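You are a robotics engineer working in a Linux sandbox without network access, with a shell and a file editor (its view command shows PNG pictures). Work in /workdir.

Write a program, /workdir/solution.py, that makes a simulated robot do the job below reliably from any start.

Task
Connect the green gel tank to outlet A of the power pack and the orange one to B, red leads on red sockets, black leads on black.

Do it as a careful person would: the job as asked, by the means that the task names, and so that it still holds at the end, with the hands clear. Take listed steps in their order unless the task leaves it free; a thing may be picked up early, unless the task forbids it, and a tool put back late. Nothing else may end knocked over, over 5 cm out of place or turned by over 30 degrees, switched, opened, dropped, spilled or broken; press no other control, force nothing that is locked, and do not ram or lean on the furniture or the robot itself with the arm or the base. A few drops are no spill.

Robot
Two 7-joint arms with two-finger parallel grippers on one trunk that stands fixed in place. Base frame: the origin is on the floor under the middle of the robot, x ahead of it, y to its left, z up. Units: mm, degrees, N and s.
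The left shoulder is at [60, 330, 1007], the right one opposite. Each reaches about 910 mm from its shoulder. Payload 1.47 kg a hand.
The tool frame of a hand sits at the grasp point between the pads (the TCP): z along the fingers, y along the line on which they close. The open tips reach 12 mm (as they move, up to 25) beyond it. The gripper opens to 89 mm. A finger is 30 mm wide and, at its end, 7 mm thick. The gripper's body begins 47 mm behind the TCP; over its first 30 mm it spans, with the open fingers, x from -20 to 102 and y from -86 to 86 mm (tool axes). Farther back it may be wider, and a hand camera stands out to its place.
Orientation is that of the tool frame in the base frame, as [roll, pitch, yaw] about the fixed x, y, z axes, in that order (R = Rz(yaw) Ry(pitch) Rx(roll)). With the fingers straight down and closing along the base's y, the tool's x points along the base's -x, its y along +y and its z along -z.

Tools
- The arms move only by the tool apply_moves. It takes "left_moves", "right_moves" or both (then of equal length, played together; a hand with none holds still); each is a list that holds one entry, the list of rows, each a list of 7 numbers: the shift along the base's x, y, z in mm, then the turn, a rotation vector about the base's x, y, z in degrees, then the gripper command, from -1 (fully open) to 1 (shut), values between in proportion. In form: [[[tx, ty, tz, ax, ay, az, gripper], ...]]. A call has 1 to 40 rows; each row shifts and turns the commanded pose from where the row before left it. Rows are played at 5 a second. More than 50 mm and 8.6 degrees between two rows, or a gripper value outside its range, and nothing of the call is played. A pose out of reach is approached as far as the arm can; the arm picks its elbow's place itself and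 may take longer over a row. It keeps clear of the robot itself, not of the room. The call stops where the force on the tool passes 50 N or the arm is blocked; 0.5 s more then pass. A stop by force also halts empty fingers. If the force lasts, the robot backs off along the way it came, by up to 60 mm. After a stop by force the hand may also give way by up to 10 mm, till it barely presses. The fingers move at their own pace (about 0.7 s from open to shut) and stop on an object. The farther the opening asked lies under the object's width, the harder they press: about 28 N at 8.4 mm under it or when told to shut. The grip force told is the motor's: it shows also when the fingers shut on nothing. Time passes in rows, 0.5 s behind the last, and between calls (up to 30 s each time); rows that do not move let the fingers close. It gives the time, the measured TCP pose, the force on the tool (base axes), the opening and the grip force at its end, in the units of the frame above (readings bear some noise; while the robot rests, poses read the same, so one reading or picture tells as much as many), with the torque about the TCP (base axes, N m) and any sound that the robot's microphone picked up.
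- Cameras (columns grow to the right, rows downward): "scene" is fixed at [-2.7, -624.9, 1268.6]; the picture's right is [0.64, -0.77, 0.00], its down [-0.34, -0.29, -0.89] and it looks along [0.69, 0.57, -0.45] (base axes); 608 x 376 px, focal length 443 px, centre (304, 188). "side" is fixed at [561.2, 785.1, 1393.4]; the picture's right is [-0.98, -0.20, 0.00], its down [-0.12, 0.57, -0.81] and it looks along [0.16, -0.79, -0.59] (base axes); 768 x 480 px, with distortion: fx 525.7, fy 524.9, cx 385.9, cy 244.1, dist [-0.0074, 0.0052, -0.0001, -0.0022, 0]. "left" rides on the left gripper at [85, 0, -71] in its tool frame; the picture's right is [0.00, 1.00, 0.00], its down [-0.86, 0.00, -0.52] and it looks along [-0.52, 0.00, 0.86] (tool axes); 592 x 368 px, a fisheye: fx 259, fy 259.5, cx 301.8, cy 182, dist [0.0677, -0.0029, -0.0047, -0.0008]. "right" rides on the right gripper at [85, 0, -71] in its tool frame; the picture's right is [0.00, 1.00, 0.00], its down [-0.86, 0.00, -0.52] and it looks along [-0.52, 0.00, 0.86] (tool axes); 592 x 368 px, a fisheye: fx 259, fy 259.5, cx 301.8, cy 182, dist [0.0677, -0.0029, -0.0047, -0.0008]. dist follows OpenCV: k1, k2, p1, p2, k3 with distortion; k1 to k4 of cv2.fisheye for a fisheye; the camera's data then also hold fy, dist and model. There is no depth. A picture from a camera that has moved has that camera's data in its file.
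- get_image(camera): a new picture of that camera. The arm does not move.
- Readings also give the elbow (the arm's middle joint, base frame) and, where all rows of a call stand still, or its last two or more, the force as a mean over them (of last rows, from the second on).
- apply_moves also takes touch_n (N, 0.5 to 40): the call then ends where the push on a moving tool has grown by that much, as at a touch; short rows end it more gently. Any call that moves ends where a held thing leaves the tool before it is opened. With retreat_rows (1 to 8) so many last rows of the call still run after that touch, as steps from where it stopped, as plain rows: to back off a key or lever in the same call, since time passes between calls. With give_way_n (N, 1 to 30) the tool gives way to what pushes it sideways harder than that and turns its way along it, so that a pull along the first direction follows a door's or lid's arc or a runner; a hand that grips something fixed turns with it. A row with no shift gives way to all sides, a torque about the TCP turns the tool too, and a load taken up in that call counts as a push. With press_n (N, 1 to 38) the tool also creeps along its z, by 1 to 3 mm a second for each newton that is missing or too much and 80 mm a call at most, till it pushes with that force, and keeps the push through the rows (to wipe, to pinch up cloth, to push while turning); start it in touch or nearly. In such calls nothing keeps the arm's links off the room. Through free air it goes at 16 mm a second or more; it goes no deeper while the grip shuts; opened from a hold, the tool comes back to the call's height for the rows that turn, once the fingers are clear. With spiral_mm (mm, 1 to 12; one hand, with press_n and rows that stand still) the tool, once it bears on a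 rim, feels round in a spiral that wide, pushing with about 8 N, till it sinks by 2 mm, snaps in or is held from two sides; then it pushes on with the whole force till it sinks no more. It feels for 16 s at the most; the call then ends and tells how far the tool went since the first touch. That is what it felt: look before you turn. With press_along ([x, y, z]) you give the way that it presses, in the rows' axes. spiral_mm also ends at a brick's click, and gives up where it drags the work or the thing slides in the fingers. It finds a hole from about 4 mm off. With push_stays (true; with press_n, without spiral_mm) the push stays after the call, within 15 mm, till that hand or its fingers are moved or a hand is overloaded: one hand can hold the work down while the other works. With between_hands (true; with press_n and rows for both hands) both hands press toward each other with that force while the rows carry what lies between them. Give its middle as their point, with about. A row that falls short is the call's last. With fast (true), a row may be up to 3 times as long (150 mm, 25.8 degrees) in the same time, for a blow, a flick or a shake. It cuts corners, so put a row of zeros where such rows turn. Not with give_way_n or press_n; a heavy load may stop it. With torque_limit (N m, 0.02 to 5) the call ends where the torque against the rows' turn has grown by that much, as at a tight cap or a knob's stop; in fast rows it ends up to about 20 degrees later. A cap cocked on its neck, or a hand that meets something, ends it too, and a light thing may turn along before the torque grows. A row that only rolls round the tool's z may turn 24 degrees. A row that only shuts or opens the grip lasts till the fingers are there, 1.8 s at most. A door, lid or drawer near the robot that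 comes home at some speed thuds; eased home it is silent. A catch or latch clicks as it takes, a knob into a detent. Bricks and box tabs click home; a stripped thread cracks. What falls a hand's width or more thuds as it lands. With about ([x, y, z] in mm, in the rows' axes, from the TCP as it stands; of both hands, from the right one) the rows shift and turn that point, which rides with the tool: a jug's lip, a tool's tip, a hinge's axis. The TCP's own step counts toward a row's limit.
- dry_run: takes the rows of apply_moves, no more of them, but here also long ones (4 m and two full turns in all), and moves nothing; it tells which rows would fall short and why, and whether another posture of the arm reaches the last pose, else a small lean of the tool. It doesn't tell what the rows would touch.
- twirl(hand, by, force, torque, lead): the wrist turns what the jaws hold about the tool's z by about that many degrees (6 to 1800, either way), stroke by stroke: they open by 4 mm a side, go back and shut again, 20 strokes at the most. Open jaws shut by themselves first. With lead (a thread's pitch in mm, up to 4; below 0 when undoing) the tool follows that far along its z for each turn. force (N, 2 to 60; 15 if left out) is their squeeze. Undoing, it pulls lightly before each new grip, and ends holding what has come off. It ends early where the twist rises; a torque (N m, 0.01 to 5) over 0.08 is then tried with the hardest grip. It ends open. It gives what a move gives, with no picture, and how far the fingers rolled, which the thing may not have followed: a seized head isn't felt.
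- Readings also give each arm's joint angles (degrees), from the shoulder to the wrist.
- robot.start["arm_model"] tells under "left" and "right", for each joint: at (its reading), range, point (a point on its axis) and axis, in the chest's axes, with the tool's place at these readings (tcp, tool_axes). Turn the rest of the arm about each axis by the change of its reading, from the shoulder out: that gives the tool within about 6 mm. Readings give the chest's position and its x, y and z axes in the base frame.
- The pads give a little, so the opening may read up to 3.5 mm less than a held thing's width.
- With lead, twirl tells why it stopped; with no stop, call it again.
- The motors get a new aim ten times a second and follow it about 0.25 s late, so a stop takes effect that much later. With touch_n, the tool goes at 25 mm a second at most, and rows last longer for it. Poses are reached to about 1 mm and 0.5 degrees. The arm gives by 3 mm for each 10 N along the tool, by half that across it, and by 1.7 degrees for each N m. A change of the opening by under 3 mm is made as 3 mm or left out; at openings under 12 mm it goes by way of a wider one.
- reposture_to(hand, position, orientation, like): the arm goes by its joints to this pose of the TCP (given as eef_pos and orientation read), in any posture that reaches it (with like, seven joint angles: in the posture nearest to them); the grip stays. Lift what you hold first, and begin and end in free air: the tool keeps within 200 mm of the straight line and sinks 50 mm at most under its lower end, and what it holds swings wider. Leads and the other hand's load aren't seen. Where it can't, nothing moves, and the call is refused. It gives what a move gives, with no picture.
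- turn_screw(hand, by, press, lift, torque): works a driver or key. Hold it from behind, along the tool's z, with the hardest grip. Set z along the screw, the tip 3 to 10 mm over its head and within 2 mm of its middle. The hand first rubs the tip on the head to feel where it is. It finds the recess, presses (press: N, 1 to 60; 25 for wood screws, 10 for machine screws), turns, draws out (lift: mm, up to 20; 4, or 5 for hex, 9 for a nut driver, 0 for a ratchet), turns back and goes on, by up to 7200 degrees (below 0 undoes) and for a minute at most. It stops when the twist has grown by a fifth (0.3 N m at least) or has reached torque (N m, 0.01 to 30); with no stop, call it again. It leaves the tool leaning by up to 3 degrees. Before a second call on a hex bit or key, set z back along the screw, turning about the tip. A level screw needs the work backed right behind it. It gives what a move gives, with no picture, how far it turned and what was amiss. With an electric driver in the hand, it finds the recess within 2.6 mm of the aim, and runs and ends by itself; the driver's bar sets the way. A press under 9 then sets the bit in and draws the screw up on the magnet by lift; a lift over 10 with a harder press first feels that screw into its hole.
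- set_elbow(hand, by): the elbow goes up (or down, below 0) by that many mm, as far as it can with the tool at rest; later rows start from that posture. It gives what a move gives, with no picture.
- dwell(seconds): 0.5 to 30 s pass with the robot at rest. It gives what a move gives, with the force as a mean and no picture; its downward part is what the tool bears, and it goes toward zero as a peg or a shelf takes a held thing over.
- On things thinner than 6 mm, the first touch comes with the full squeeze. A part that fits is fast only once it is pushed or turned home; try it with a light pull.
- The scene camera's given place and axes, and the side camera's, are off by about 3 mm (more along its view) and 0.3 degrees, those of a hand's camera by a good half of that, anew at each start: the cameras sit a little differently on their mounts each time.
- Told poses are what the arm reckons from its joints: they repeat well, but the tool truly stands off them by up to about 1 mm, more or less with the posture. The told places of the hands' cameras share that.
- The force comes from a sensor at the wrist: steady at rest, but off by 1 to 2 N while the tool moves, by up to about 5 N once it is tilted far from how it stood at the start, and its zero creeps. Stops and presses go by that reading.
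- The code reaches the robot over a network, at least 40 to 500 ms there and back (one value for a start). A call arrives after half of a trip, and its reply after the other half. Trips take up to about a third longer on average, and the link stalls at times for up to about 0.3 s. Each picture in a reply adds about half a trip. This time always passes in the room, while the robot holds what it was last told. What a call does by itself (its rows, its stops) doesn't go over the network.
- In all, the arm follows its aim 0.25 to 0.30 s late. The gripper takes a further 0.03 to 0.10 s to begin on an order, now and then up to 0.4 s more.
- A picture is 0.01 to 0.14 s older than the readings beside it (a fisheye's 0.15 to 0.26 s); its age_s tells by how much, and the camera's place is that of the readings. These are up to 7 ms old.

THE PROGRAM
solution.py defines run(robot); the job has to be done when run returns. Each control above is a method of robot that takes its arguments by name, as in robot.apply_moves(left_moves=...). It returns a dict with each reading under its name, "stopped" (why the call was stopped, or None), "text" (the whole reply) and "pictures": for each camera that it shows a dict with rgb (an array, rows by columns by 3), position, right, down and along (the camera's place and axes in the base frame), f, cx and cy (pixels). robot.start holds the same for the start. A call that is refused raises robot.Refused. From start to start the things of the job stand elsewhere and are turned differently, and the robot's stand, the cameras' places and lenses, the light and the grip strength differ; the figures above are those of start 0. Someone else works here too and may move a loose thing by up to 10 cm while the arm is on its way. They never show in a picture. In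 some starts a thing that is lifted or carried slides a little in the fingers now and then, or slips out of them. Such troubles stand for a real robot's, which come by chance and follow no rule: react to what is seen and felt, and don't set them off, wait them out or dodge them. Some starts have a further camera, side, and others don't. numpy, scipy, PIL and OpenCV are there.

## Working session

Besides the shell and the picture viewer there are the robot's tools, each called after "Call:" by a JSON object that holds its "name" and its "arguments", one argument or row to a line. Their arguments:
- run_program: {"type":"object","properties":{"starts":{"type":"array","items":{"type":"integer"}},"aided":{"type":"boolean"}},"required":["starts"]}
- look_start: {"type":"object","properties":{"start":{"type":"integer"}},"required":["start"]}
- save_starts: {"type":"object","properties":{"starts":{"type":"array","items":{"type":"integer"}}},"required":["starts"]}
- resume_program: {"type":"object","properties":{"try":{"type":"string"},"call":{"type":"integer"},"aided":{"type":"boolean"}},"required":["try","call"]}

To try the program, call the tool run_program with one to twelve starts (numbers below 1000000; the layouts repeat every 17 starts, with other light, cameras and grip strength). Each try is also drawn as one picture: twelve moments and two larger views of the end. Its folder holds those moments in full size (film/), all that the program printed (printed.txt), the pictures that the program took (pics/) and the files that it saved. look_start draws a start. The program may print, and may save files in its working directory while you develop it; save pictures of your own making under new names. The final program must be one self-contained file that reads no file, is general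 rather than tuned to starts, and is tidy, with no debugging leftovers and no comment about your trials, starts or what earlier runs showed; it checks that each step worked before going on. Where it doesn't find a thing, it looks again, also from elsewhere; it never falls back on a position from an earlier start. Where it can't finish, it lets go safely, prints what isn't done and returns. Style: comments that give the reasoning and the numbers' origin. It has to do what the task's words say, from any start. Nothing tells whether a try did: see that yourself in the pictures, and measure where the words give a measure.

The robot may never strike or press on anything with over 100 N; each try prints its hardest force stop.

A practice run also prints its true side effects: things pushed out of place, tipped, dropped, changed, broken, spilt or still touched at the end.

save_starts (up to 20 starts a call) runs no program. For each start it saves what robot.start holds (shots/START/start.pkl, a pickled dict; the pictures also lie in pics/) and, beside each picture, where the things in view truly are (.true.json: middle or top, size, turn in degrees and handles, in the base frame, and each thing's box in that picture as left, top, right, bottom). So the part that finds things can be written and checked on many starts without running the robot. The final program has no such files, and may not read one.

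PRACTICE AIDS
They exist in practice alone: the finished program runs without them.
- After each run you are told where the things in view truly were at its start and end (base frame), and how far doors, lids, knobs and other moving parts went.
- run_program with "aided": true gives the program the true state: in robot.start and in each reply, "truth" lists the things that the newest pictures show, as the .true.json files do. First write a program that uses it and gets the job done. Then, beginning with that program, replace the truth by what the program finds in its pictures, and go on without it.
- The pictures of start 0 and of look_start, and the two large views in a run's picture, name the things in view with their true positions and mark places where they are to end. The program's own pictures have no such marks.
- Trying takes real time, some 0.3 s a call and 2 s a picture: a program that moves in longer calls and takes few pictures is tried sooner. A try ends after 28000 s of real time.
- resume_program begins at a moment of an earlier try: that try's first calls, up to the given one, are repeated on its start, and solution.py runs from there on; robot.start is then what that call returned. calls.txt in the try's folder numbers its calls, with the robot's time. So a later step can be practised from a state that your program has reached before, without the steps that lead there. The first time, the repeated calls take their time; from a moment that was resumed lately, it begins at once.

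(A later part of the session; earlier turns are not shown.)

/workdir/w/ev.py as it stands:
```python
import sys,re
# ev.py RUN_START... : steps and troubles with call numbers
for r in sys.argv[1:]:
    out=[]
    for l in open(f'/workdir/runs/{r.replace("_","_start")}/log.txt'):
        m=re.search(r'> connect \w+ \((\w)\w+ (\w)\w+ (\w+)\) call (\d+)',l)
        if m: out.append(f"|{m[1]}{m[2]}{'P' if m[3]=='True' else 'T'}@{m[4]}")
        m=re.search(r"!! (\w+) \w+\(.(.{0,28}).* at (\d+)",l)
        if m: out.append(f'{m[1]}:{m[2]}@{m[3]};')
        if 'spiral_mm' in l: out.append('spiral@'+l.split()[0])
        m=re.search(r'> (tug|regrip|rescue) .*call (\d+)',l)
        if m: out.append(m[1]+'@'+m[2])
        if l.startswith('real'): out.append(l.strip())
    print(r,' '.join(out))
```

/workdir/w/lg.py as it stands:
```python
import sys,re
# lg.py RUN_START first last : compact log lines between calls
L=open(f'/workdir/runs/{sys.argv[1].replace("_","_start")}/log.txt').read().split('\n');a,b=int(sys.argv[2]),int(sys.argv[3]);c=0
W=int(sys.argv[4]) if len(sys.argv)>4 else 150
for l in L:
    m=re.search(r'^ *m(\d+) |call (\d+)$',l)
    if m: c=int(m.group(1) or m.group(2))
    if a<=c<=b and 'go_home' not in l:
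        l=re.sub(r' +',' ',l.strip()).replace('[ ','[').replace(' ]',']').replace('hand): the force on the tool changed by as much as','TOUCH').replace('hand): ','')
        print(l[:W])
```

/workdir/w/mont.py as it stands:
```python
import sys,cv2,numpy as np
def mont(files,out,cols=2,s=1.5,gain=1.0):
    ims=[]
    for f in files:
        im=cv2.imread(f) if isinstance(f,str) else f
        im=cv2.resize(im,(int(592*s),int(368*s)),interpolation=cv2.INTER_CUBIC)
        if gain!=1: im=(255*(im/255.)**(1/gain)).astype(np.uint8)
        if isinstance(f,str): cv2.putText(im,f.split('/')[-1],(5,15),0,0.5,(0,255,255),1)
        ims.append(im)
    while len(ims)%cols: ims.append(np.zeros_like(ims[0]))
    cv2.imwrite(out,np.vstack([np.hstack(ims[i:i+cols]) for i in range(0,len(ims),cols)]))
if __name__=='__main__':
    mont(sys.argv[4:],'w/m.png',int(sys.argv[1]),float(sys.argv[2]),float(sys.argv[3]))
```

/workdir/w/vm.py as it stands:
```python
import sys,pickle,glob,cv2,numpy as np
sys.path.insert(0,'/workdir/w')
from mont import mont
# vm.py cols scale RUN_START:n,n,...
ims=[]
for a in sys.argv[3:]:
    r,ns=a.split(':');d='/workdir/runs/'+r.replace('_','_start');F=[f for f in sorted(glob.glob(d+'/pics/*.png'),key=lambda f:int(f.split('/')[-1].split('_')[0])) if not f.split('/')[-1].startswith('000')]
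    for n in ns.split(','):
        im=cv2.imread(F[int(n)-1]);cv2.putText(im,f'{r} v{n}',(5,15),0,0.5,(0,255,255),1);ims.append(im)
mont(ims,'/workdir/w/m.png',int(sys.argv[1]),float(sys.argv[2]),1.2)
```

View /workdir/runs/011_start10/film.png

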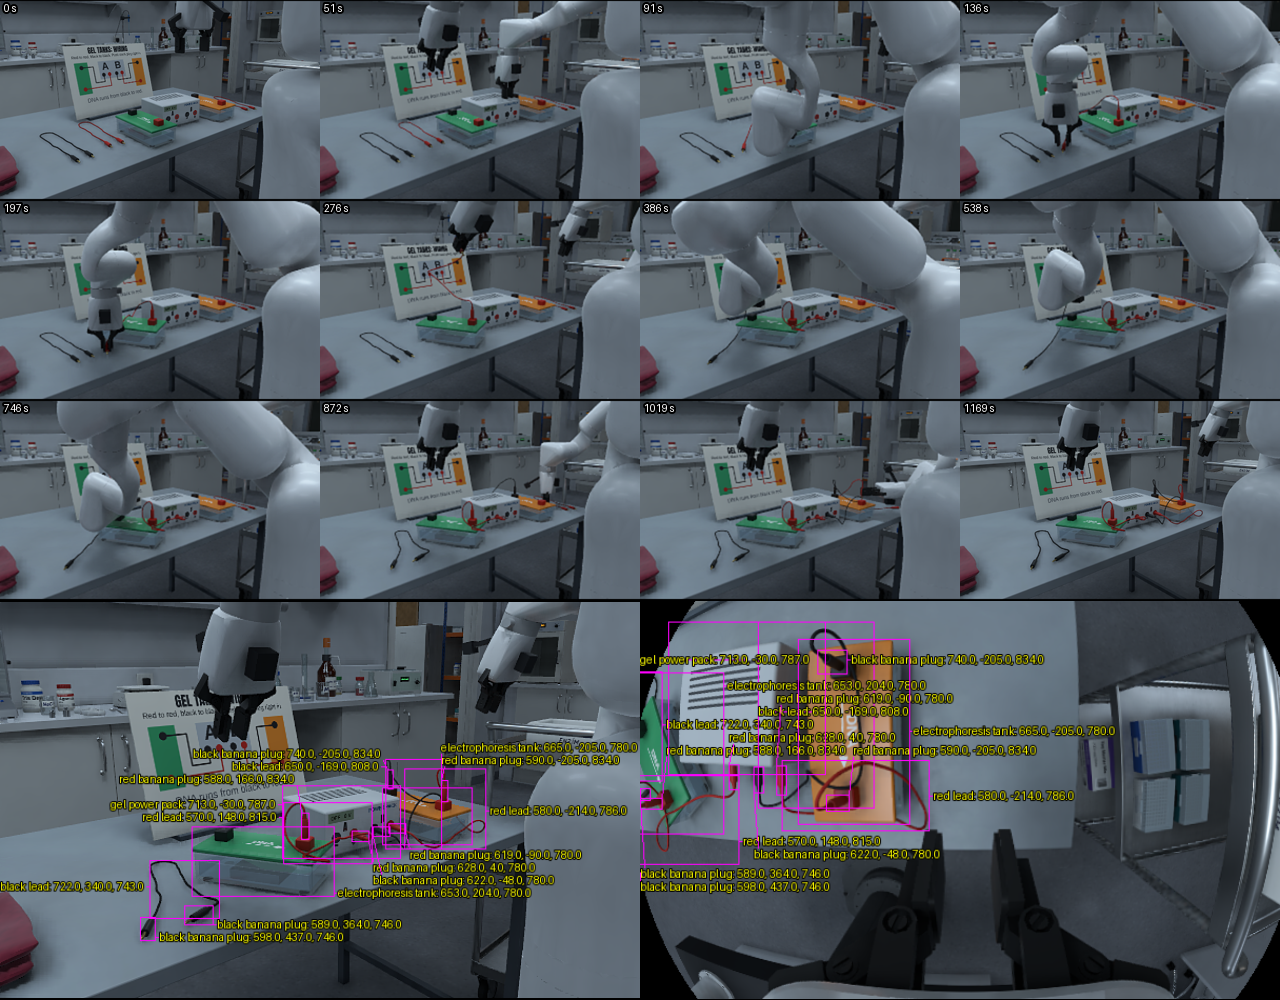

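```bash
cd /workdir && python3 w/ev.py 011_10 | head -80; python3 w/lg.py 011_10 52 120 200
```

```text
011_10 |grT@21 |grP@58 carry_to_pack:the lead caught on something@71; pick_up:the plug sits badly in the f@93; pick_up:the plug sits badly in the f@112; |gbT@171 approach:the socket was not found')@199; approach:the socket was not found')@236; approach:the socket was not found')@272; approach:the socket was not found')@308; approach:the socket was not found')@345; approach:the socket was not found')@381; |obT@391 |obP@426 |orT@478 |orP@513 real 1953.67
m52 l t108 3 [557.7 170.7 839.] F [1.5 -0.8 7.4] w 11.6 J [-15 31 10 136 116 80 -171] snap
m53 l t109 3 [557.7 170.7 838.9] F [0.4 -1.3 -2.] w 11.6 J [-15 32 9 136 116 80 -171]
m54 l t111 3 [557.7 170.6 838.9] F [-2.7 0.5 -0.1] w 11.6 J [-15 31 9 136 116 80 -171]
< push_home True
m55 l t112 1 [558.6 169.8 839.2] F [0.5 0.2 -0.2] w 21.6 J [-15 32 10 136 116 80 -171]
> withdraw left (green red False) call 55
m56 l t113 5 [532.2 206.8 843.5] F [0.5 0. -0.4] w 21.6 J [-19 29 6 140 111 83 -170]
m57 l t118 11 [486.3 272.4 909.2] F [0.6 0. -0.2] w 21.6 J [-26 12 0 149 99 87 -162]
m58 l t123 20 [589.9 293.7 1020.] F [0.1 0. 0.1] w 21.6 J [-25 -4 29 119 2 44 3]
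> connect left (green red True) call 58
> pick_up left red call 58
> spot_plug left red call 58
v14 left (r [570 154 834] -137 0) (r [639 321 748] -150 79) (b [629 376 746] -86 90) (b [626 421 746] -86 90)
= find_tank v14 green [645.5 156.1 801.4] (230 180) -> (0.57 ([646. 156.1 801.4] 180.00))
= find_pack v14 [709.9 -26.6 833.4] (190 200) -> (0.47 ([709.8 -26.9 833.4] -5.13))
= find_plugs v14 [660. 294.4 745.4] (260 330) -> (([631.1 375.8 745.4] 3.04 black 1.07 0.00) ([628.1 420.3 745.4] 2.42 black 1.04 0.00) ([639.7 321. 745.4] -36.82 red 0.90 0.00) ([541.7 103.3 745.4] 6
< spot_plug ([639.7 321. 745.4] -36.82 red 0.90 0.00)
> close_look left ([639.7 321. 745.4] -36.82 red 0.90 0.00) call 59
m60 l t128 9 [583.4 288.4 895.] F [0.1 -0.1 -0.1] w 21.6 J [-24 17 31 111 -11 55 -25]
v15 left (r [570 154 834] -137 0) (r [639 321 748] -150 79) (b [629 376 746] -86 90) (b [626 421 746] -86 90)
= find_plugs v15 [639.7 321. 745.4] (130 130) -> (([629.7 375.3 745.4] 1.95 black 0.82 0.01) ([638.9 321. 745.4] -34.61 red 0.79 0.01) ([626.8 419.7 745.4] 1.60 black 0.70 0.08))
m62 l t130 3 [618.1 334.9 854.3] F [0.4 -0.1 -0.2] w 21.6 J [-24 26 27 104 -15 53 -25]
v16 left (r [570 154 834] -137 0) (r [639 321 748] -150 79) (b [629 376 746] -86 90) (b [626 421 746] -86 90)
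= find_plugs v16 [638.9 321. 745.4] (130 130) -> (([638.6 322.4 745.4] -37.33 red 1.04 0.00) ([628. 376.5 745.4] 1.72 black 0.85 0.03) ([626. 421.1 745.4] 2.41 black 0.75 0.04))
= nearest_point ([649.5 237.8 966.6] [638.9 321. 745.4]) ([686.9 287.6 926.2] [638.6 322.4 745.4]) -> ([638.5 322.4 743.2] 1.22)
< close_look ([638.6 322.4 745.4] -37.33 red 1.04 0.00)
> grasp left ([638.6 322.4 745.4] -37.33 red 1.04 0.00) call 63
m64 l t132 2 [644.2 318.7 839.7] F [0.2 -0.4 0.2] w 21.6 J [-21 32 26 98 -17 53 -25]
m65 l t136 13 [644.3 318.3 779.] F [0.1 0. 0.4] w 21.6 J [-19 38 24 99 -20 47 -24]
m66 l t138 12 [644.5 318.5 765.6] F [0.1 -0.1 0.5] w 21.2 J [-19 40 23 100 -20 45 -23] TOUCH
m67 l t139 1 [644.5 318.5 765.5] F [0.1 0.1 0.1] w 10.8 J [-19 40 23 100 -20 45 -23]
m68 l t141 6 [644.1 319.1 810.2] F [0. 0.2 -0.2] w 10.8 J [-20 35 24 99 -18 50 -24]
v17 left (r [570 154 834] -137 0) (r [640 323 793] -149 80) (b [629 376 746] -86 90) (b [626 421 746] -86 90)
held truth centre in tool [-5.1 -0. 17.] tilt 80
= find_tip v17 [-35.5 0. 20.7] 9 -> (0.19 [-29. -0.4 20.7])
< grasp True
> carry_to_pack left (green red True) call 69
m70 l t145 15 [764.1 270.5 909.7] F [0.2 0.1 -0.2] w 10.8 J [2 30 1 104 -22 7 24]
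m71 l t150 38 [764.2 269.3 997.2] F [0.1 -1.2 -1.6] w 10.8 J [-1 23 6 100 -17 19 18] TOUCH
!! carry_to_pack Trouble('the lead caught on something or slipped') at 71
> recover left call 71
> put_down left call 71
> free_spot left call 71
m72 l t152 7 [590.1 293.9 1018.5] F [2.7 -0.9 -3.3] w 10.8 J [-6 -4 10 119 -1 44 5]
v18 left (r [589 166 834] -107 1) (r [591 295 1000] -140 60) (b [629 376 746] -86 90) (b [626 421 746] -86 90)
held truth centre in tool [-5.1 -0.2 17.7] tilt 60
= find_tank v18 green [646. 156.1 801.4] (230 180) -> (0.37 ([650.2 206.7 801.4] -149.45))
< free_spot [666. 316.1 739.4]
m74 l t155 11 [665.1 317.2 815.1] F [0. 0.1 0.4] w 10.8 J [-6 36 9 94 -6 51 -25]
m75 l t158 12 [666.8 315.9 765.] F [0. 0.3 0.6] w 10.8 J [-5 41 8 93 -7 46 -25] TOUCH
m76 l t160 1 [666.8 315.8 765.1] F [0.2 0. 0.6] w 21.6 J [-5 41 8 93 -7 46 -25]
m77 l t160 1 [666.8 315.9 765.1] F [0.1 0. 0.6] w 21.6 J [-5 41 8 93 -7 46 -25]
m78 l t162 5 [665.9 316.3 815.7] F [0.1 0.3 0.] w 22.0 J [-6 36 8 92 -6 52 -25]
m79 l t165 13 [590.2 293. 1018.1] F [0.1 0.2 0.1] w 22.0 J [-5 -4 9 119 -1 45 5]
> pick_up left red call 79
> spot_plug left red call 79
v19 left (r [588 166 834] -107 0) (r [648 318 752] 128 69) (b [629 376 746] -86 90) (b [626 421 746] -86 90)
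= find_tank v19 green [646. 156.1 801.4] (230 180) -> (0.39 ([649.4 206.2 801.4] -149.71))
= find_pack v19 [709.8 -26.9 833.4] (190 200) -> (0.47 ([709.5 -26.8 833.4] -5.16))
= find_plugs v19 [660.1 293.6 745.4] (260 330) -> (([631.1 375.6 745.4] 2.60 black 1.01 0.00) ([628.2 420.4 745.4] 2.32 black 1.00 0.00) ([648.8 318.3 745.4] 4.08 red 0.60 0.00) ([564.2 114.2 745.4] -
< spot_plug ([648.8 318.3 745.4] 4.08 red 0.60 0.00)
> close_look left ([648.8 318.3 745.4] 4.08 red 0.60 0.00) call 80
m81 l t170 5 [628.4 255.9 895.] F [0.1 0.2 0.1] w 22.0 J [-1 24 10 98 -5 58 15]
v20 left (r [588 166 834] -107 0) (r [648 318 752] 128 69) (b [629 376 746] -86 90) (b [626 421 746] -86 90)
= find_plugs v20 [648.8 318.3 745.4] (130 130) -> (([628.7 374.4 745.4] 2.17 black 0.84 0.02) ([646.4 318.7 745.4] 8.66 red 0.76 0.08) ([625.8 418.9 745.4] 1.41 black 0.76 0.07) ([663.5 243.5 745.4] -
m83 l t172 3 [621.1 315.7 856.3] F [0.1 0.2 0.] w 22.0 J [-5 24 8 104 -4 52 12]
v21 left (r [588 166 834] -107 0) (r [648 318 752] 128 69) (b [629 376 746] -86 90) (b [626 421 746] -86 90)
= find_plugs v21 [646.4 318.7 745.4] (130 130) -> (([627.4 374.9 745.4] 2.40 black 0.92 0.00) ([625.4 419.3 745.4] 1.41 black 0.89 0.01) ([645.4 317.2 745.4] 1.83 red 0.74 0.00) ([656.6 231.7 745.4] 9
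= nearest_point ([711.6 261.7 967.5] [646.4 318.7 745.4]) ([704.2 327.6 928.] [645.4 317.2 745.4]) -> ([647.4 317.5 750.2] 0.80)
< close_look ([645.4 317.2 745.4] 1.83 red 0.74 0.00)
> grasp left ([645.4 317.2 745.4] 1.83 red 0.74 0.00) call 84
m85 l t174 2 [652.2 317. 839.] F [0.1 0.3 0.] w 22.0 J [-6 32 8 96 -5 53 6]
m86 l t178 13 [652.7 316.6 778.7] F [0.2 0.2 0.1] w 21.6 J [-5 37 8 98 -6 46 7]
m87 l t180 12 [651.1 317.6 767.] F [-0.2 0.3 0.2] w 21.6 J [-5 38 7 98 -6 44 7] TOUCH
m88 l t181 2 [651.7 317.4 769.8] F [0.3 0.2 0.] w 22.0 J [-5 38 7 98 -6 45 7]
m89 l t183 1 [651.6 317.4 769.7] F [0.3 0.1 0.1] w 14.8 J [-5 38 7 98 -6 45 7]
m90 l t184 6 [652.2 317.6 766.7] F [-0.1 0. 0.7] w 14.8 J [-5 38 7 98 -6 45 7] TOUCH
m91 l t185 1 [652.2 317.7 766.6] F [0.1 0. 0.1] w 11.2 J [-5 38 7 98 -6 45 7]
m92 l t187 6 [651.5 318.1 811.7] F [0.1 0. -0.1] w 11.2 J [-5 34 8 97 -6 50 6]
v22 left (r [588 166 834] -107 0) (r [647 318 797] 127 69) (b [629 376 746] -86 90) (b [626 421 746] -86 90)
held truth centre in tool [-4.3 0.6 15.] tilt 69
= find_tip v22 [-35.5 0. 21.8] 9 -> (-0.00 [-45. 5.9 21.8])
< grasp False
!! pick_up Trouble('the plug sits badly in the fingers') at 93
> recover left call 93
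> put_down left call 93
> free_spot left call 93
m94 l t190 9 [590.2 292.7 1019.2] F [0. 0.1 0.1] w 11.2 J [-5 -4 10 119 -1 44 5]
v23 left (r [588 166 834] -107 0) (r [591 293 1003] 145 51) (b [629 376 746] -86 90) (b [626 421 746] -86 90)
held truth centre in tool [-4.8 0.6 15.5] tilt 51
= find_tank v23 green [646. 156.1 801.4] (230 180) -> (0.30 ([650.3 206.9 801.4] -149.81))
< free_spot [626. 316.1 739.4]
m96 l t194 11 [625.1 315.9 814.] F [0. 0.2 -0.3] w 10.8 J [-6 29 8 105 -6 47 -25]
m97 l t197 11 [626.7 315.3 765.2] F [0. 0. 0.9] w 10.8 J [-5 34 7 105 -6 41 -24] TOUCH
m98 l t198 1 [626.6 315.3 765.1] F [0.1 -0.1 0.2] w 21.6 J [-5 34 7 105 -6 41 -24]
m99 l t198 1 [626.7 315.3 765.2] F [0.1 0. 0.2] w 21.6 J [-5 34 7 105 -6 41 -24]
m100 l t200 5 [626.4 316. 815.1] F [0.2 0. -0.1] w 21.6 J [-6 29 8 104 -6 47 -25]
m101 l t204 13 [589.6 292.3 1020.1] F [0.3 0. 0.2] w 21.6 J [-5 -4 9 119 -1 45 5]
> pick_up left red call 101
> spot_plug left red call 101
v24 left (r [588 166 834] -107 0) (r [617 303 749] 102 75) (b [629 376 746] -86 90) (b [626 421 746] -86 90)
= find_tank v24 green [646. 156.1 801.4] (230 180) -> (0.40 ([649.4 206.1 801.4] -149.69))
= find_pack v24 [709.5 -26.8 833.4] (190 200) -> (0.47 ([709.7 -26.7 833.4] -5.11))
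= find_plugs v24 [659.5 293.3 745.4] (260 330) -> (([627.6 420.3 745.4] 2.36 black 1.07 0.00) ([631.4 375.9 745.4] 3.04 black 1.05 0.00) ([617.5 303.9 745.4] 1.72 red 0.63 0.00) ([563.3 116.8 745.4] -
< spot_plug ([617.5 303.9 745.4] 1.72 red 0.63 0.00)
> close_look left ([617.5 303.9 745.4] 1.72 red 0.63 0.00) call 102
m103 l t208 5 [594.7 243.9 894.6] F [-0.1 0.2 0.1] w 21.6 J [-1 18 11 107 -4 56 14]
v25 left (r [588 166 834] -107 0) (r [617 303 749] 102 75) (b [629 376 746] -86 90) (b [626 421 746] -86 90)
= find_plugs v25 [617.5 303.9 745.4] (130 130) -> (([616.6 303.2 745.4] 3.61 red 0.87 0.08) ([629.5 374.5 745.4] 1.44 black 0.83 0.02) ([626.6 419.1 745.4] 1.53 black 0.72 0.08))
m105 l t210 3 [591.1 301.3 856.] F [-0.1 -0.1 0.3] w 21.6 J [-5 19 9 112 -4 49 8]
v26 left (r [588 166 834] -107 0) (r [617 303 749] 102 75) (b [629 376 746] -86 90) (b [626 421 746] -86 90)
= find_plugs v26 [616.6 303.2 745.4] (130 130) -> (([616.6 303.2 745.4] 0.00 red 0.98 0.02) ([628.5 374.6 745.4] 1.37 black 0.90 0.00) ([625.6 418.9 745.4] 1.35 black 0.79 0.04) ([648.9 189.6 745.4] 1
= nearest_point ([678.3 246.8 966.8] [616.6 303.2 745.4]) ([674.3 306.3 928.] [616.6 303.2 745.4]) -> ([616.6 303.2 745.4] 0.00)
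< close_look ([616.6 303.2 745.4] 0.00 red 0.98 0.02)
> grasp left ([616.6 303.2 745.4] 0.00 red 0.98 0.02) call 106
m107 l t212 2 [623.6 303.5 839.] F [0.2 0.1 0.] w 21.6 J [-5 27 9 104 -5 51 6]
m108 l t216 13 [623.5 303.5 777.6] F [0.2 0.1 0.2] w 21.6 J [-4 32 8 106 -7 42 7]
m109 l t218 11 [623.9 303.8 765.1] F [-0.4 0.5 0.6] w 21.6 J [-4 34 8 106 -6 40 7] TOUCH
m110 l t219 1 [623.8 303.7 765.1] F [0. 0. 0.2] w 11.6 J [-4 34 8 106 -6 40 7]
m111 l t221 6 [623.9 303.6 810.6] F [0.1 0.2 0.] w 11.6 J [-5 29 8 105 -5 47 6]
v27 left (r [588 166 834] -107 0) (r [617 304 794] 99 76) (b [629 376 746] -86 90) (b [626 421 746] -86 90)
held truth centre in tool [-6.4 0.5 16.7] tilt 76
= find_tip v27 [-35.5 0. 20.2] 9 -> (0.00 [-40.5 -1.4 20.2])
< grasp False
!! pick_up Trouble('the plug sits badly in the fingers') at 112
> recover left call 112
> put_down left call 112
> free_spot left call 112
m113 l t224 9 [589.2 293. 1019.7] F [0.2 0. -0.2] w 11.6 J [-5 -4 9 119 -1 45 5]
v28 left (r [588 166 834] -107 0) (r [588 294 1002] 110 56) (b [629 376 746] -86 90) (b [626 421 746] -86 90)
held truth centre in tool [-7.4 0.1 16.2] tilt 56
= find_tank v28 green [646. 156.1 801.4] (230 180) -> (0.29 ([649.5 206.3 801.4] -149.71))
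< free_spot [626. 316.1 739.4]
m115 l t228 11 [626. 316.7 813.2] F [-0.2 0.3 0.] w 11.2 J [-6 29 8 104 -5 47 -26]
m116 l t231 11 [626.3 315.5 765.2] F [-0.2 0.3 0.7] w 11.2 J [-5 34 7 105 -6 41 -24] TOUCH
m117 l t232 1 [626.2 315.6 765.3] F [0. 0.6 0.7] w 21.6 J [-5 34 7 105 -6 41 -24]
m118 l t232 1 [626.2 315.5 765.3] F [-0.1 0.5 0.6] w 21.6 J [-5 34 7 105 -6 41 -24]
m119 l t234 5 [626.1 315.5 814.9] F [0.1 0.2 -0.2] w 22.0 J [-6 29 8 104 -5 47 -26]
m120 l t238 13 [589.5 292.6 1019.3] F [0.3 0.3 0.1] w 22.0 J [-5 -4 9 120 -1 44 5]
> pick_up left red call 120
> spot_plug left red call 120
v29 left (r [588 166 834] -107 0) (r [584 345 746] 131 90) (b [629 376 746] -86 90) (b [626 421 746] -86 90)
= find_tank v29 green [646. 156.1 801.4] (230 180) -> (0.37 ([650.6 206.8 801.4] -149.58))
= find_pack v29 [709.7 -26.7 833.4] (190 200) -> (0.47 ([710. -26.7 833.4] -5.12))
= find_plugs v29 [659.7 293.5 745.4] (260 330) -> (([586.4 346.6 745.4] 39.89 red 1.11 0.00) ([628.6 420.5 745.4] 2.47 black 1.00 0.00) ([631.7 375.9 745.4] 3.10 black 0.94 0.00) ([599.5 359.6 745.4] 
< spot_plug ([586.4 346.6 745.4] 39.89 red 1.11 0.00)
```

```bash
cd /workdir && python3 w/vm.py 3 0.75 011_10:9,12,13,14,15,17,18,19,22,24,27,29
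```

```text
(no output)
```

View /workdir/w/m.png

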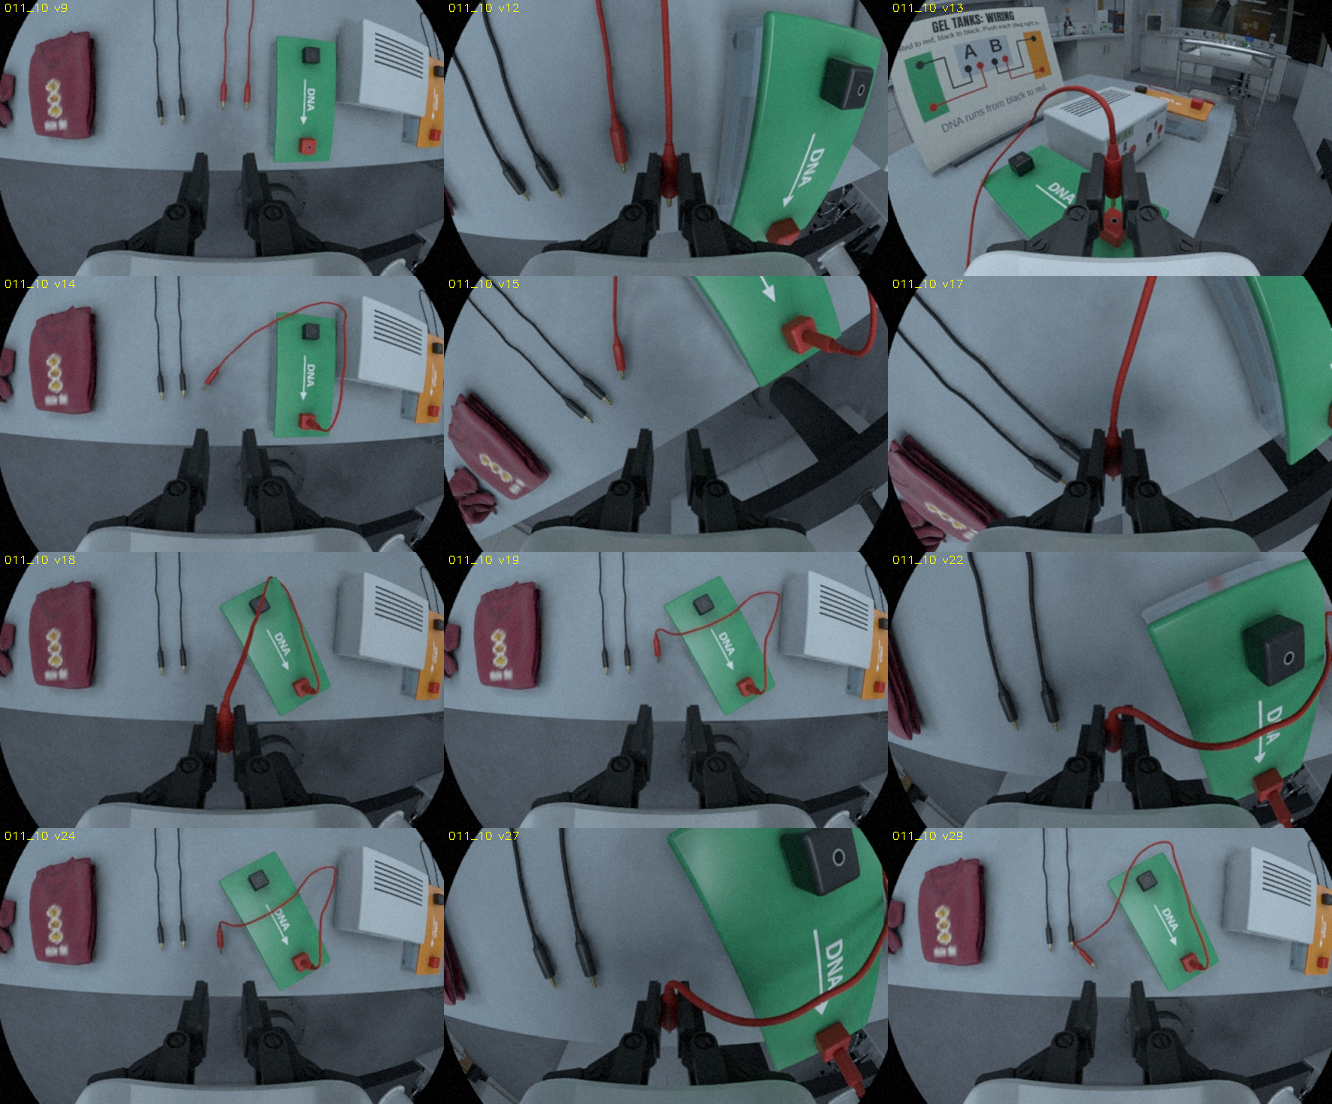

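```bash
cd /workdir && python3 w/ev.py 011_12 011_13 011_0 011_1 011_2; grep -n "^ *v[0-9]* \|^ *> connect\|!!" runs/011_start12/log.txt | cut -c1-150 | sed -n 1,75p
```

```text
011_12 |grT@24 |grP@60 |gbT@111 close_look:the plug is not where it was@114; |gbP@152 close_look:the plug is not where it was@159; close_look:the plug is not where it was@169; close_look:the plug is not where it was@179; close_look:the plug is not where it was@189; close_look:the plug is not where it was@199; close_look:the plug is not where it was@209; |obT@214 |obP@248 |orT@303 |orP@340 real 1420.88
011_13 |grT@24 |grP@60 close_look:the plug is not where it was@65; carry_to_pack:the lead caught on something@88; spiral@m134 enter:the pin met no face beside t@163; enter:the pin met no face beside t@168; |gbT@235 close_look:the plug is not where it was@238; |gbP@275 |obT@325 |obP@362 pick_up:the plug sits badly in the f@376; pick_up:the plug sits badly in the f@398; pick_up:the plug sits badly in the f@420; pick_up:the plug sits badly in the f@442; pick_up:the plug sits badly in the f@464; pick_up:the plug sits badly in the f@486; |orT@494 |orP@529 real 2171.10
011_0 |gbT@21 |gbP@57 pick_up:the plug sits badly in the f@71; |grT@129 spiral@m153 |grP@164 |obT@222 |obP@258 |orT@308 |orP@342 close_look:the plug is not where it was@345; real 1491.72
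011_1 |grT@26 |grP@63 withdraw:a pose is out of reach')@114; |gbT@116 |gbP@154 |obT@206 |obP@245 close_look:two views of the plug do not@250; |orT@304 |orP@341 real 1393.79
011_2 |grT@23 spiral@m47 |grP@62 pick_up:the plug sits badly in the f@77; |gbT@138 pick_up:the plug sits badly in the f@153; spiral@m185 enter:the pin met no face beside t@206; enter:the pin met no face beside t@211; |gbP@257 |obT@309 |obP@346 |orT@398 |orP@436 real 1879.90
5:v1 left (r [687 270 746] -64 90) (r [667 310 746] -64 90) (b [551 249 746] -93 90) (b [554 294 746] -93 90)
6:v2 right (b [ 605 -308 746] -86 90) (b [ 608 -353 746] -86 90) (r [ 646 -417 746] -92 90) (r [ 645 -462 746] -92 90)
48:v3 left (r [687 270 746] -64 90) (r [667 310 746] -64 90) (b [551 249 746] -93 90) (b [554 294 746] -93 90)
52:v4 right (b [ 605 -308 746] -86 90) (b [ 608 -353 746] -86 90) (r [ 646 -417 746] -92 90) (r [ 645 -462 746] -92 90)
58:v5 left (r [687 270 746] -64 90) (r [667 310 746] -64 90) (b [551 249 746] -93 90) (b [554 294 746] -93 90)
59:v6 right (b [ 605 -308 746] -86 90) (b [ 608 -353 746] -86 90) (r [ 646 -417 746] -92 90) (r [ 645 -462 746] -92 90)
102: v7 right (b [ 605 -308 746] -86 90) (b [ 608 -353 746] -86 90) (r [ 646 -417 746] -92 90) (r [ 645 -462 746] -92 90)
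110:  v8 left (r [687 270 746] -64 90) (r [667 310 746] -64 90) (b [551 249 746] -93 90) (b [554 294 746] -93 90)
115: > connect left (green red False) call 24
118:    v9 left (r [687 270 746] -64 90) (r [667 310 746] -64 90) (b [551 249 746] -93 90) (b [554 294 746] -93 90)
125:    v10 left (r [687 270 746] -64 90) (r [667 310 746] -64 90) (b [551 249 746] -93 90) (b [554 294 746] -93 90)
128:    v11 left (r [687 270 746] -64 90) (r [667 310 746] -64 90) (b [551 249 746] -93 90) (b [554 294 746] -93 90)
138:    v12 left (r [687 270 746] -64 90) (r [667 311 791] -64 91) (b [551 249 746] -93 90) (b [554 294 746] -93 90)
147:   v13 left (r [695 255 746] 31 90) (r [592 166 876] -144 1) (b [551 249 746] -93 90) (b [553 294 746] -93 90)
178: > connect left (green red True) call 60
181:    v14 left (r [695 255 746] 31 90) (r [590 165 834] -144 1) (b [551 249 746] -93 90) (b [554 294 746] -93 90)
188:    v15 left (r [695 255 746] 31 90) (r [590 165 834] -144 1) (b [551 249 746] -93 90) (b [554 294 746] -93 90)
191:    v16 left (r [695 255 746] 31 90) (r [590 165 834] -144 1) (b [551 249 746] -93 90) (b [554 294 746] -93 90)
201:    v17 left (r [698 256 791] 31 90) (r [590 165 834] -144 1) (b [554 249 746] -92 90) (b [554 294 746] -93 90)
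212:   v18 right (r [563 -10 910] 96 90) (b [ 605 -308 746] -86 90) (b [ 608 -353 746] -86 90) (r [ 646 -417 746] -92 90) (r [ 645 -462 746] -92 90)
217:   v19 left (r [594 -8 783] 96 90) (r [590 165 834] -144 0) (b [554 249 746] -92 90) (b [679 330 746] -74 90) (b [ 605 -308 746] -86 90) (b [ 608 
258: > connect left (green black False) call 111
261:    v20 left (r [634 -2 780] 96 90) (r [590 165 834] -145 0) (b [554 249 746] -92 90) (b [679 330 746] -74 90)
268:    v21 left (r [634 -2 780] 96 90) (r [590 165 834] -145 0) (b [554 249 746] -92 90) (b [679 330 746] -74 90)
270:    !! close_look Trouble('the plug is not where it was seen') at 114 
277:    v22 left (r [634 -2 780] 96 90) (r [590 165 834] -145 0) (b [554 249 746] -92 90) (b [679 330 746] -74 90)
284:    v23 left (r [634 -2 780] 96 90) (r [590 165 834] -145 0) (b [554 249 746] -92 90) (b [679 330 746] -74 90)
287:    v24 left (r [634 -2 780] 96 90) (r [590 165 834] -145 0) (b [554 249 746] -92 90) (b [679 330 746] -74 90)
297:    v25 left (r [634 -2 780] 96 90) (r [590 165 834] -145 0) (b [554 249 746] -92 90) (b [679 330 791] -75 90)
306:   v26 left (r [634 -2 780] 96 90) (r [590 165 834] -145 0) (b [554 238 746] 85 90) (b [743 166 875] -154 0)
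336: > connect left (green black True) call 152
339:    v27 left (r [634 -2 780] 96 90) (r [590 165 834] -146 0) (b [554 234 746] 85 90) (b [740 165 834] -155 0)
346:    v28 left (r [590 165 834] -146 0) (b [554 234 746] 85 90) (b [740 165 834] -155 0)
353:    v29 left (r [590 165 834] -146 0) (b [554 234 746] 85 90) (b [740 165 834] -155 0)
360:    v30 left (r [634 -2 780] 96 90) (r [590 165 834] -146 0) (b [554 234 746] 85 90) (b [740 165 834] -155 0)
362:    !! close_look Trouble('the plug is not where it was seen') at 159 
369:    v31 left (r [634 -2 780] 96 90) (r [590 165 834] -146 0) (b [554 234 746] 85 90) (b [740 165 834] -155 0)
376:    v32 left (r [590 165 834] -146 0) (b [554 234 746] 85 90) (b [740 165 834] -155 0)
383:    v33 left (r [590 165 834] -146 0) (b [554 234 746] 85 90) (b [740 165 834] -155 0)
390:    v34 left (r [634 -2 780] 96 90) (r [590 165 834] -146 0) (b [554 234 746] 85 90) (b [740 165 834] -155 0)
392:    !! close_look Trouble('the plug is not where it was seen') at 169 
399:    v35 left (r [634 -2 780] 96 90) (r [590 165 834] -146 0) (b [554 234 746] 85 90) (b [740 165 834] -155 0)
406:    v36 left (r [590 165 834] -146 0) (b [554 234 746] 85 90) (b [740 165 834] -155 0)
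413:    v37 left (r [590 165 834] -146 0) (b [554 234 746] 85 90) (b [740 165 834] -155 0)
420:    v38 left (r [634 -2 780] 96 90) (r [590 165 834] -146 0) (b [554 234 746] 85 90) (b [740 165 834] -155 0)
422:    !! close_look Trouble('the plug is not where it was seen') at 179 
429:    v39 left (r [634 -2 780] 96 90) (r [590 165 834] -146 0) (b [554 234 746] 85 90) (b [740 165 834] -155 0)
436:    v40 left (r [590 165 834] -146 0) (b [554 234 746] 85 90) (b [740 165 834] -155 0)
443:    v41 left (r [590 165 834] -146 0) (b [554 234 746] 85 90) (b [740 165 834] -155 0)
450:    v42 left (r [634 -2 780] 96 90) (r [590 165 834] -146 0) (b [554 234 746] 85 90) (b [740 165 834] -155 0)
452:    !! close_look Trouble('the plug is not where it was seen') at 189 
459:    v43 left (r [634 -2 780] 96 90) (r [590 165 834] -146 0) (b [554 234 746] 85 90) (b [740 165 834] -155 0)
466:    v44 left (r [590 165 834] -146 0) (b [554 234 746] 85 90) (b [740 165 834] -155 0)
473:    v45 left (r [590 165 834] -146 0) (b [554 234 746] 85 90) (b [740 165 834] -155 0)
480:    v46 left (r [634 -2 780] 96 90) (r [590 165 834] -146 0) (b [554 234 746] 85 90) (b [740 165 834] -155 0)
482:    !! close_look Trouble('the plug is not where it was seen') at 199 
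489:    v47 left (r [634 -2 780] 96 90) (r [590 165 834] -146 0) (b [554 234 746] 85 90) (b [740 165 834] -155 0)
496:    v48 left (r [590 165 834] -146 0) (b [554 234 746] 85 90) (b [740 165 834] -155 0)
503:    v49 left (r [590 165 834] -146 0) (b [554 234 746] 85 90) (b [740 165 834] -155 0)
510:    v50 left (r [634 -2 780] 96 90) (r [590 165 834] -146 0) (b [554 234 746] 85 90) (b [740 165 834] -155 0)
512:    !! close_look Trouble('the plug is not where it was seen') at 209 
520:  v51 right (r [634 -2 780] 96 90) (b [ 605 -308 746] -86 90) (b [ 608 -353 746] -86 90) (r [ 646 -417 746] -92 90) (r [ 645 -462 746] -92 90)
525: > connect right (orange black False) call 214
528:    v52 right (r [634 -2 780] 96 90) (b [ 605 -308 746] -86 90) (b [ 608 -353 746] -86 90) (r [ 646 -417 746] -92 90) (r [ 645 -462 746] -92 90)
535:    v53 right (r [634 -2 780] 96 90) (b [ 605 -308 746] -86 90) (b [ 608 -353 746] -86 90) (r [ 646 -417 746] -92 90) (r [ 645 -462 746] -92 90)
538:    v54 right (r [634 -2 780] 96 90) (b [ 605 -308 746] -86 90) (b [ 608 -353 746] -86 90) (r [ 646 -417 746] -92 90) (r [ 645 -462 746] -92 90)
548:    v55 right (r [634 -2 780] 96 90) (b [ 605 -308 791] -87 91) (b [ 608 -353 746] -86 90) (r [ 646 -417 746] -92 90) (r [ 645 -462 746] -92 90)
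557:   v56 right (r [634 -2 780] 96 90) (b [740 165 834] -155 0) (b [ 765 -210 876] -34 1) (b [ 611 -358 746] -65 90) (r [ 646 -417 746] -92 90) (r [ 
586: > connect right (orange black True) call 248
589:    v57 right (r [634 -2 780] 96 90) (b [ 762 -208 834] -33 1) (b [ 615 -366 746] 115 90) (r [ 646 -417 746] -92 90) (r [ 645 -462 746] -92 90)
596:    v58 right (b [ 762 -208 834] -33 1) (b [ 615 -366 746] 115 90) (r [ 646 -417 746] -92 90) (r [ 645 -462 746] -92 90)
599:    v59 right (r [634 -2 780] 96 90) (b [ 762 -208 834] -33 1) (b [ 615 -366 746] 115 90) (r [ 646 -417 746] -92 90) (r [ 645 -462 746] -92 90)
609:    v60 right (r [634 -2 780] 96 90) (b [ 762 -209 834] -33 1) (b [ 615 -366 790] 114 90) (r [ 646 -417 746] -92 90) (r [ 645 -462 746] -92 90)
620:   v61 left (r [634 -2 780] 96 90) (r [590 165 834] -146 0) (b [554 234 746] 85 90) (b [740 165 834] -155 0) (b [570 -62 911] -84 90)
625:   v62 right (r [634 -2 780] 96 90) (r [590 165 834] -146 0) (b [554 234 746] 85 90) (b [740 165 834] -155 0) (b [ 761 -209 834] -34 0) (b [599 -5
```

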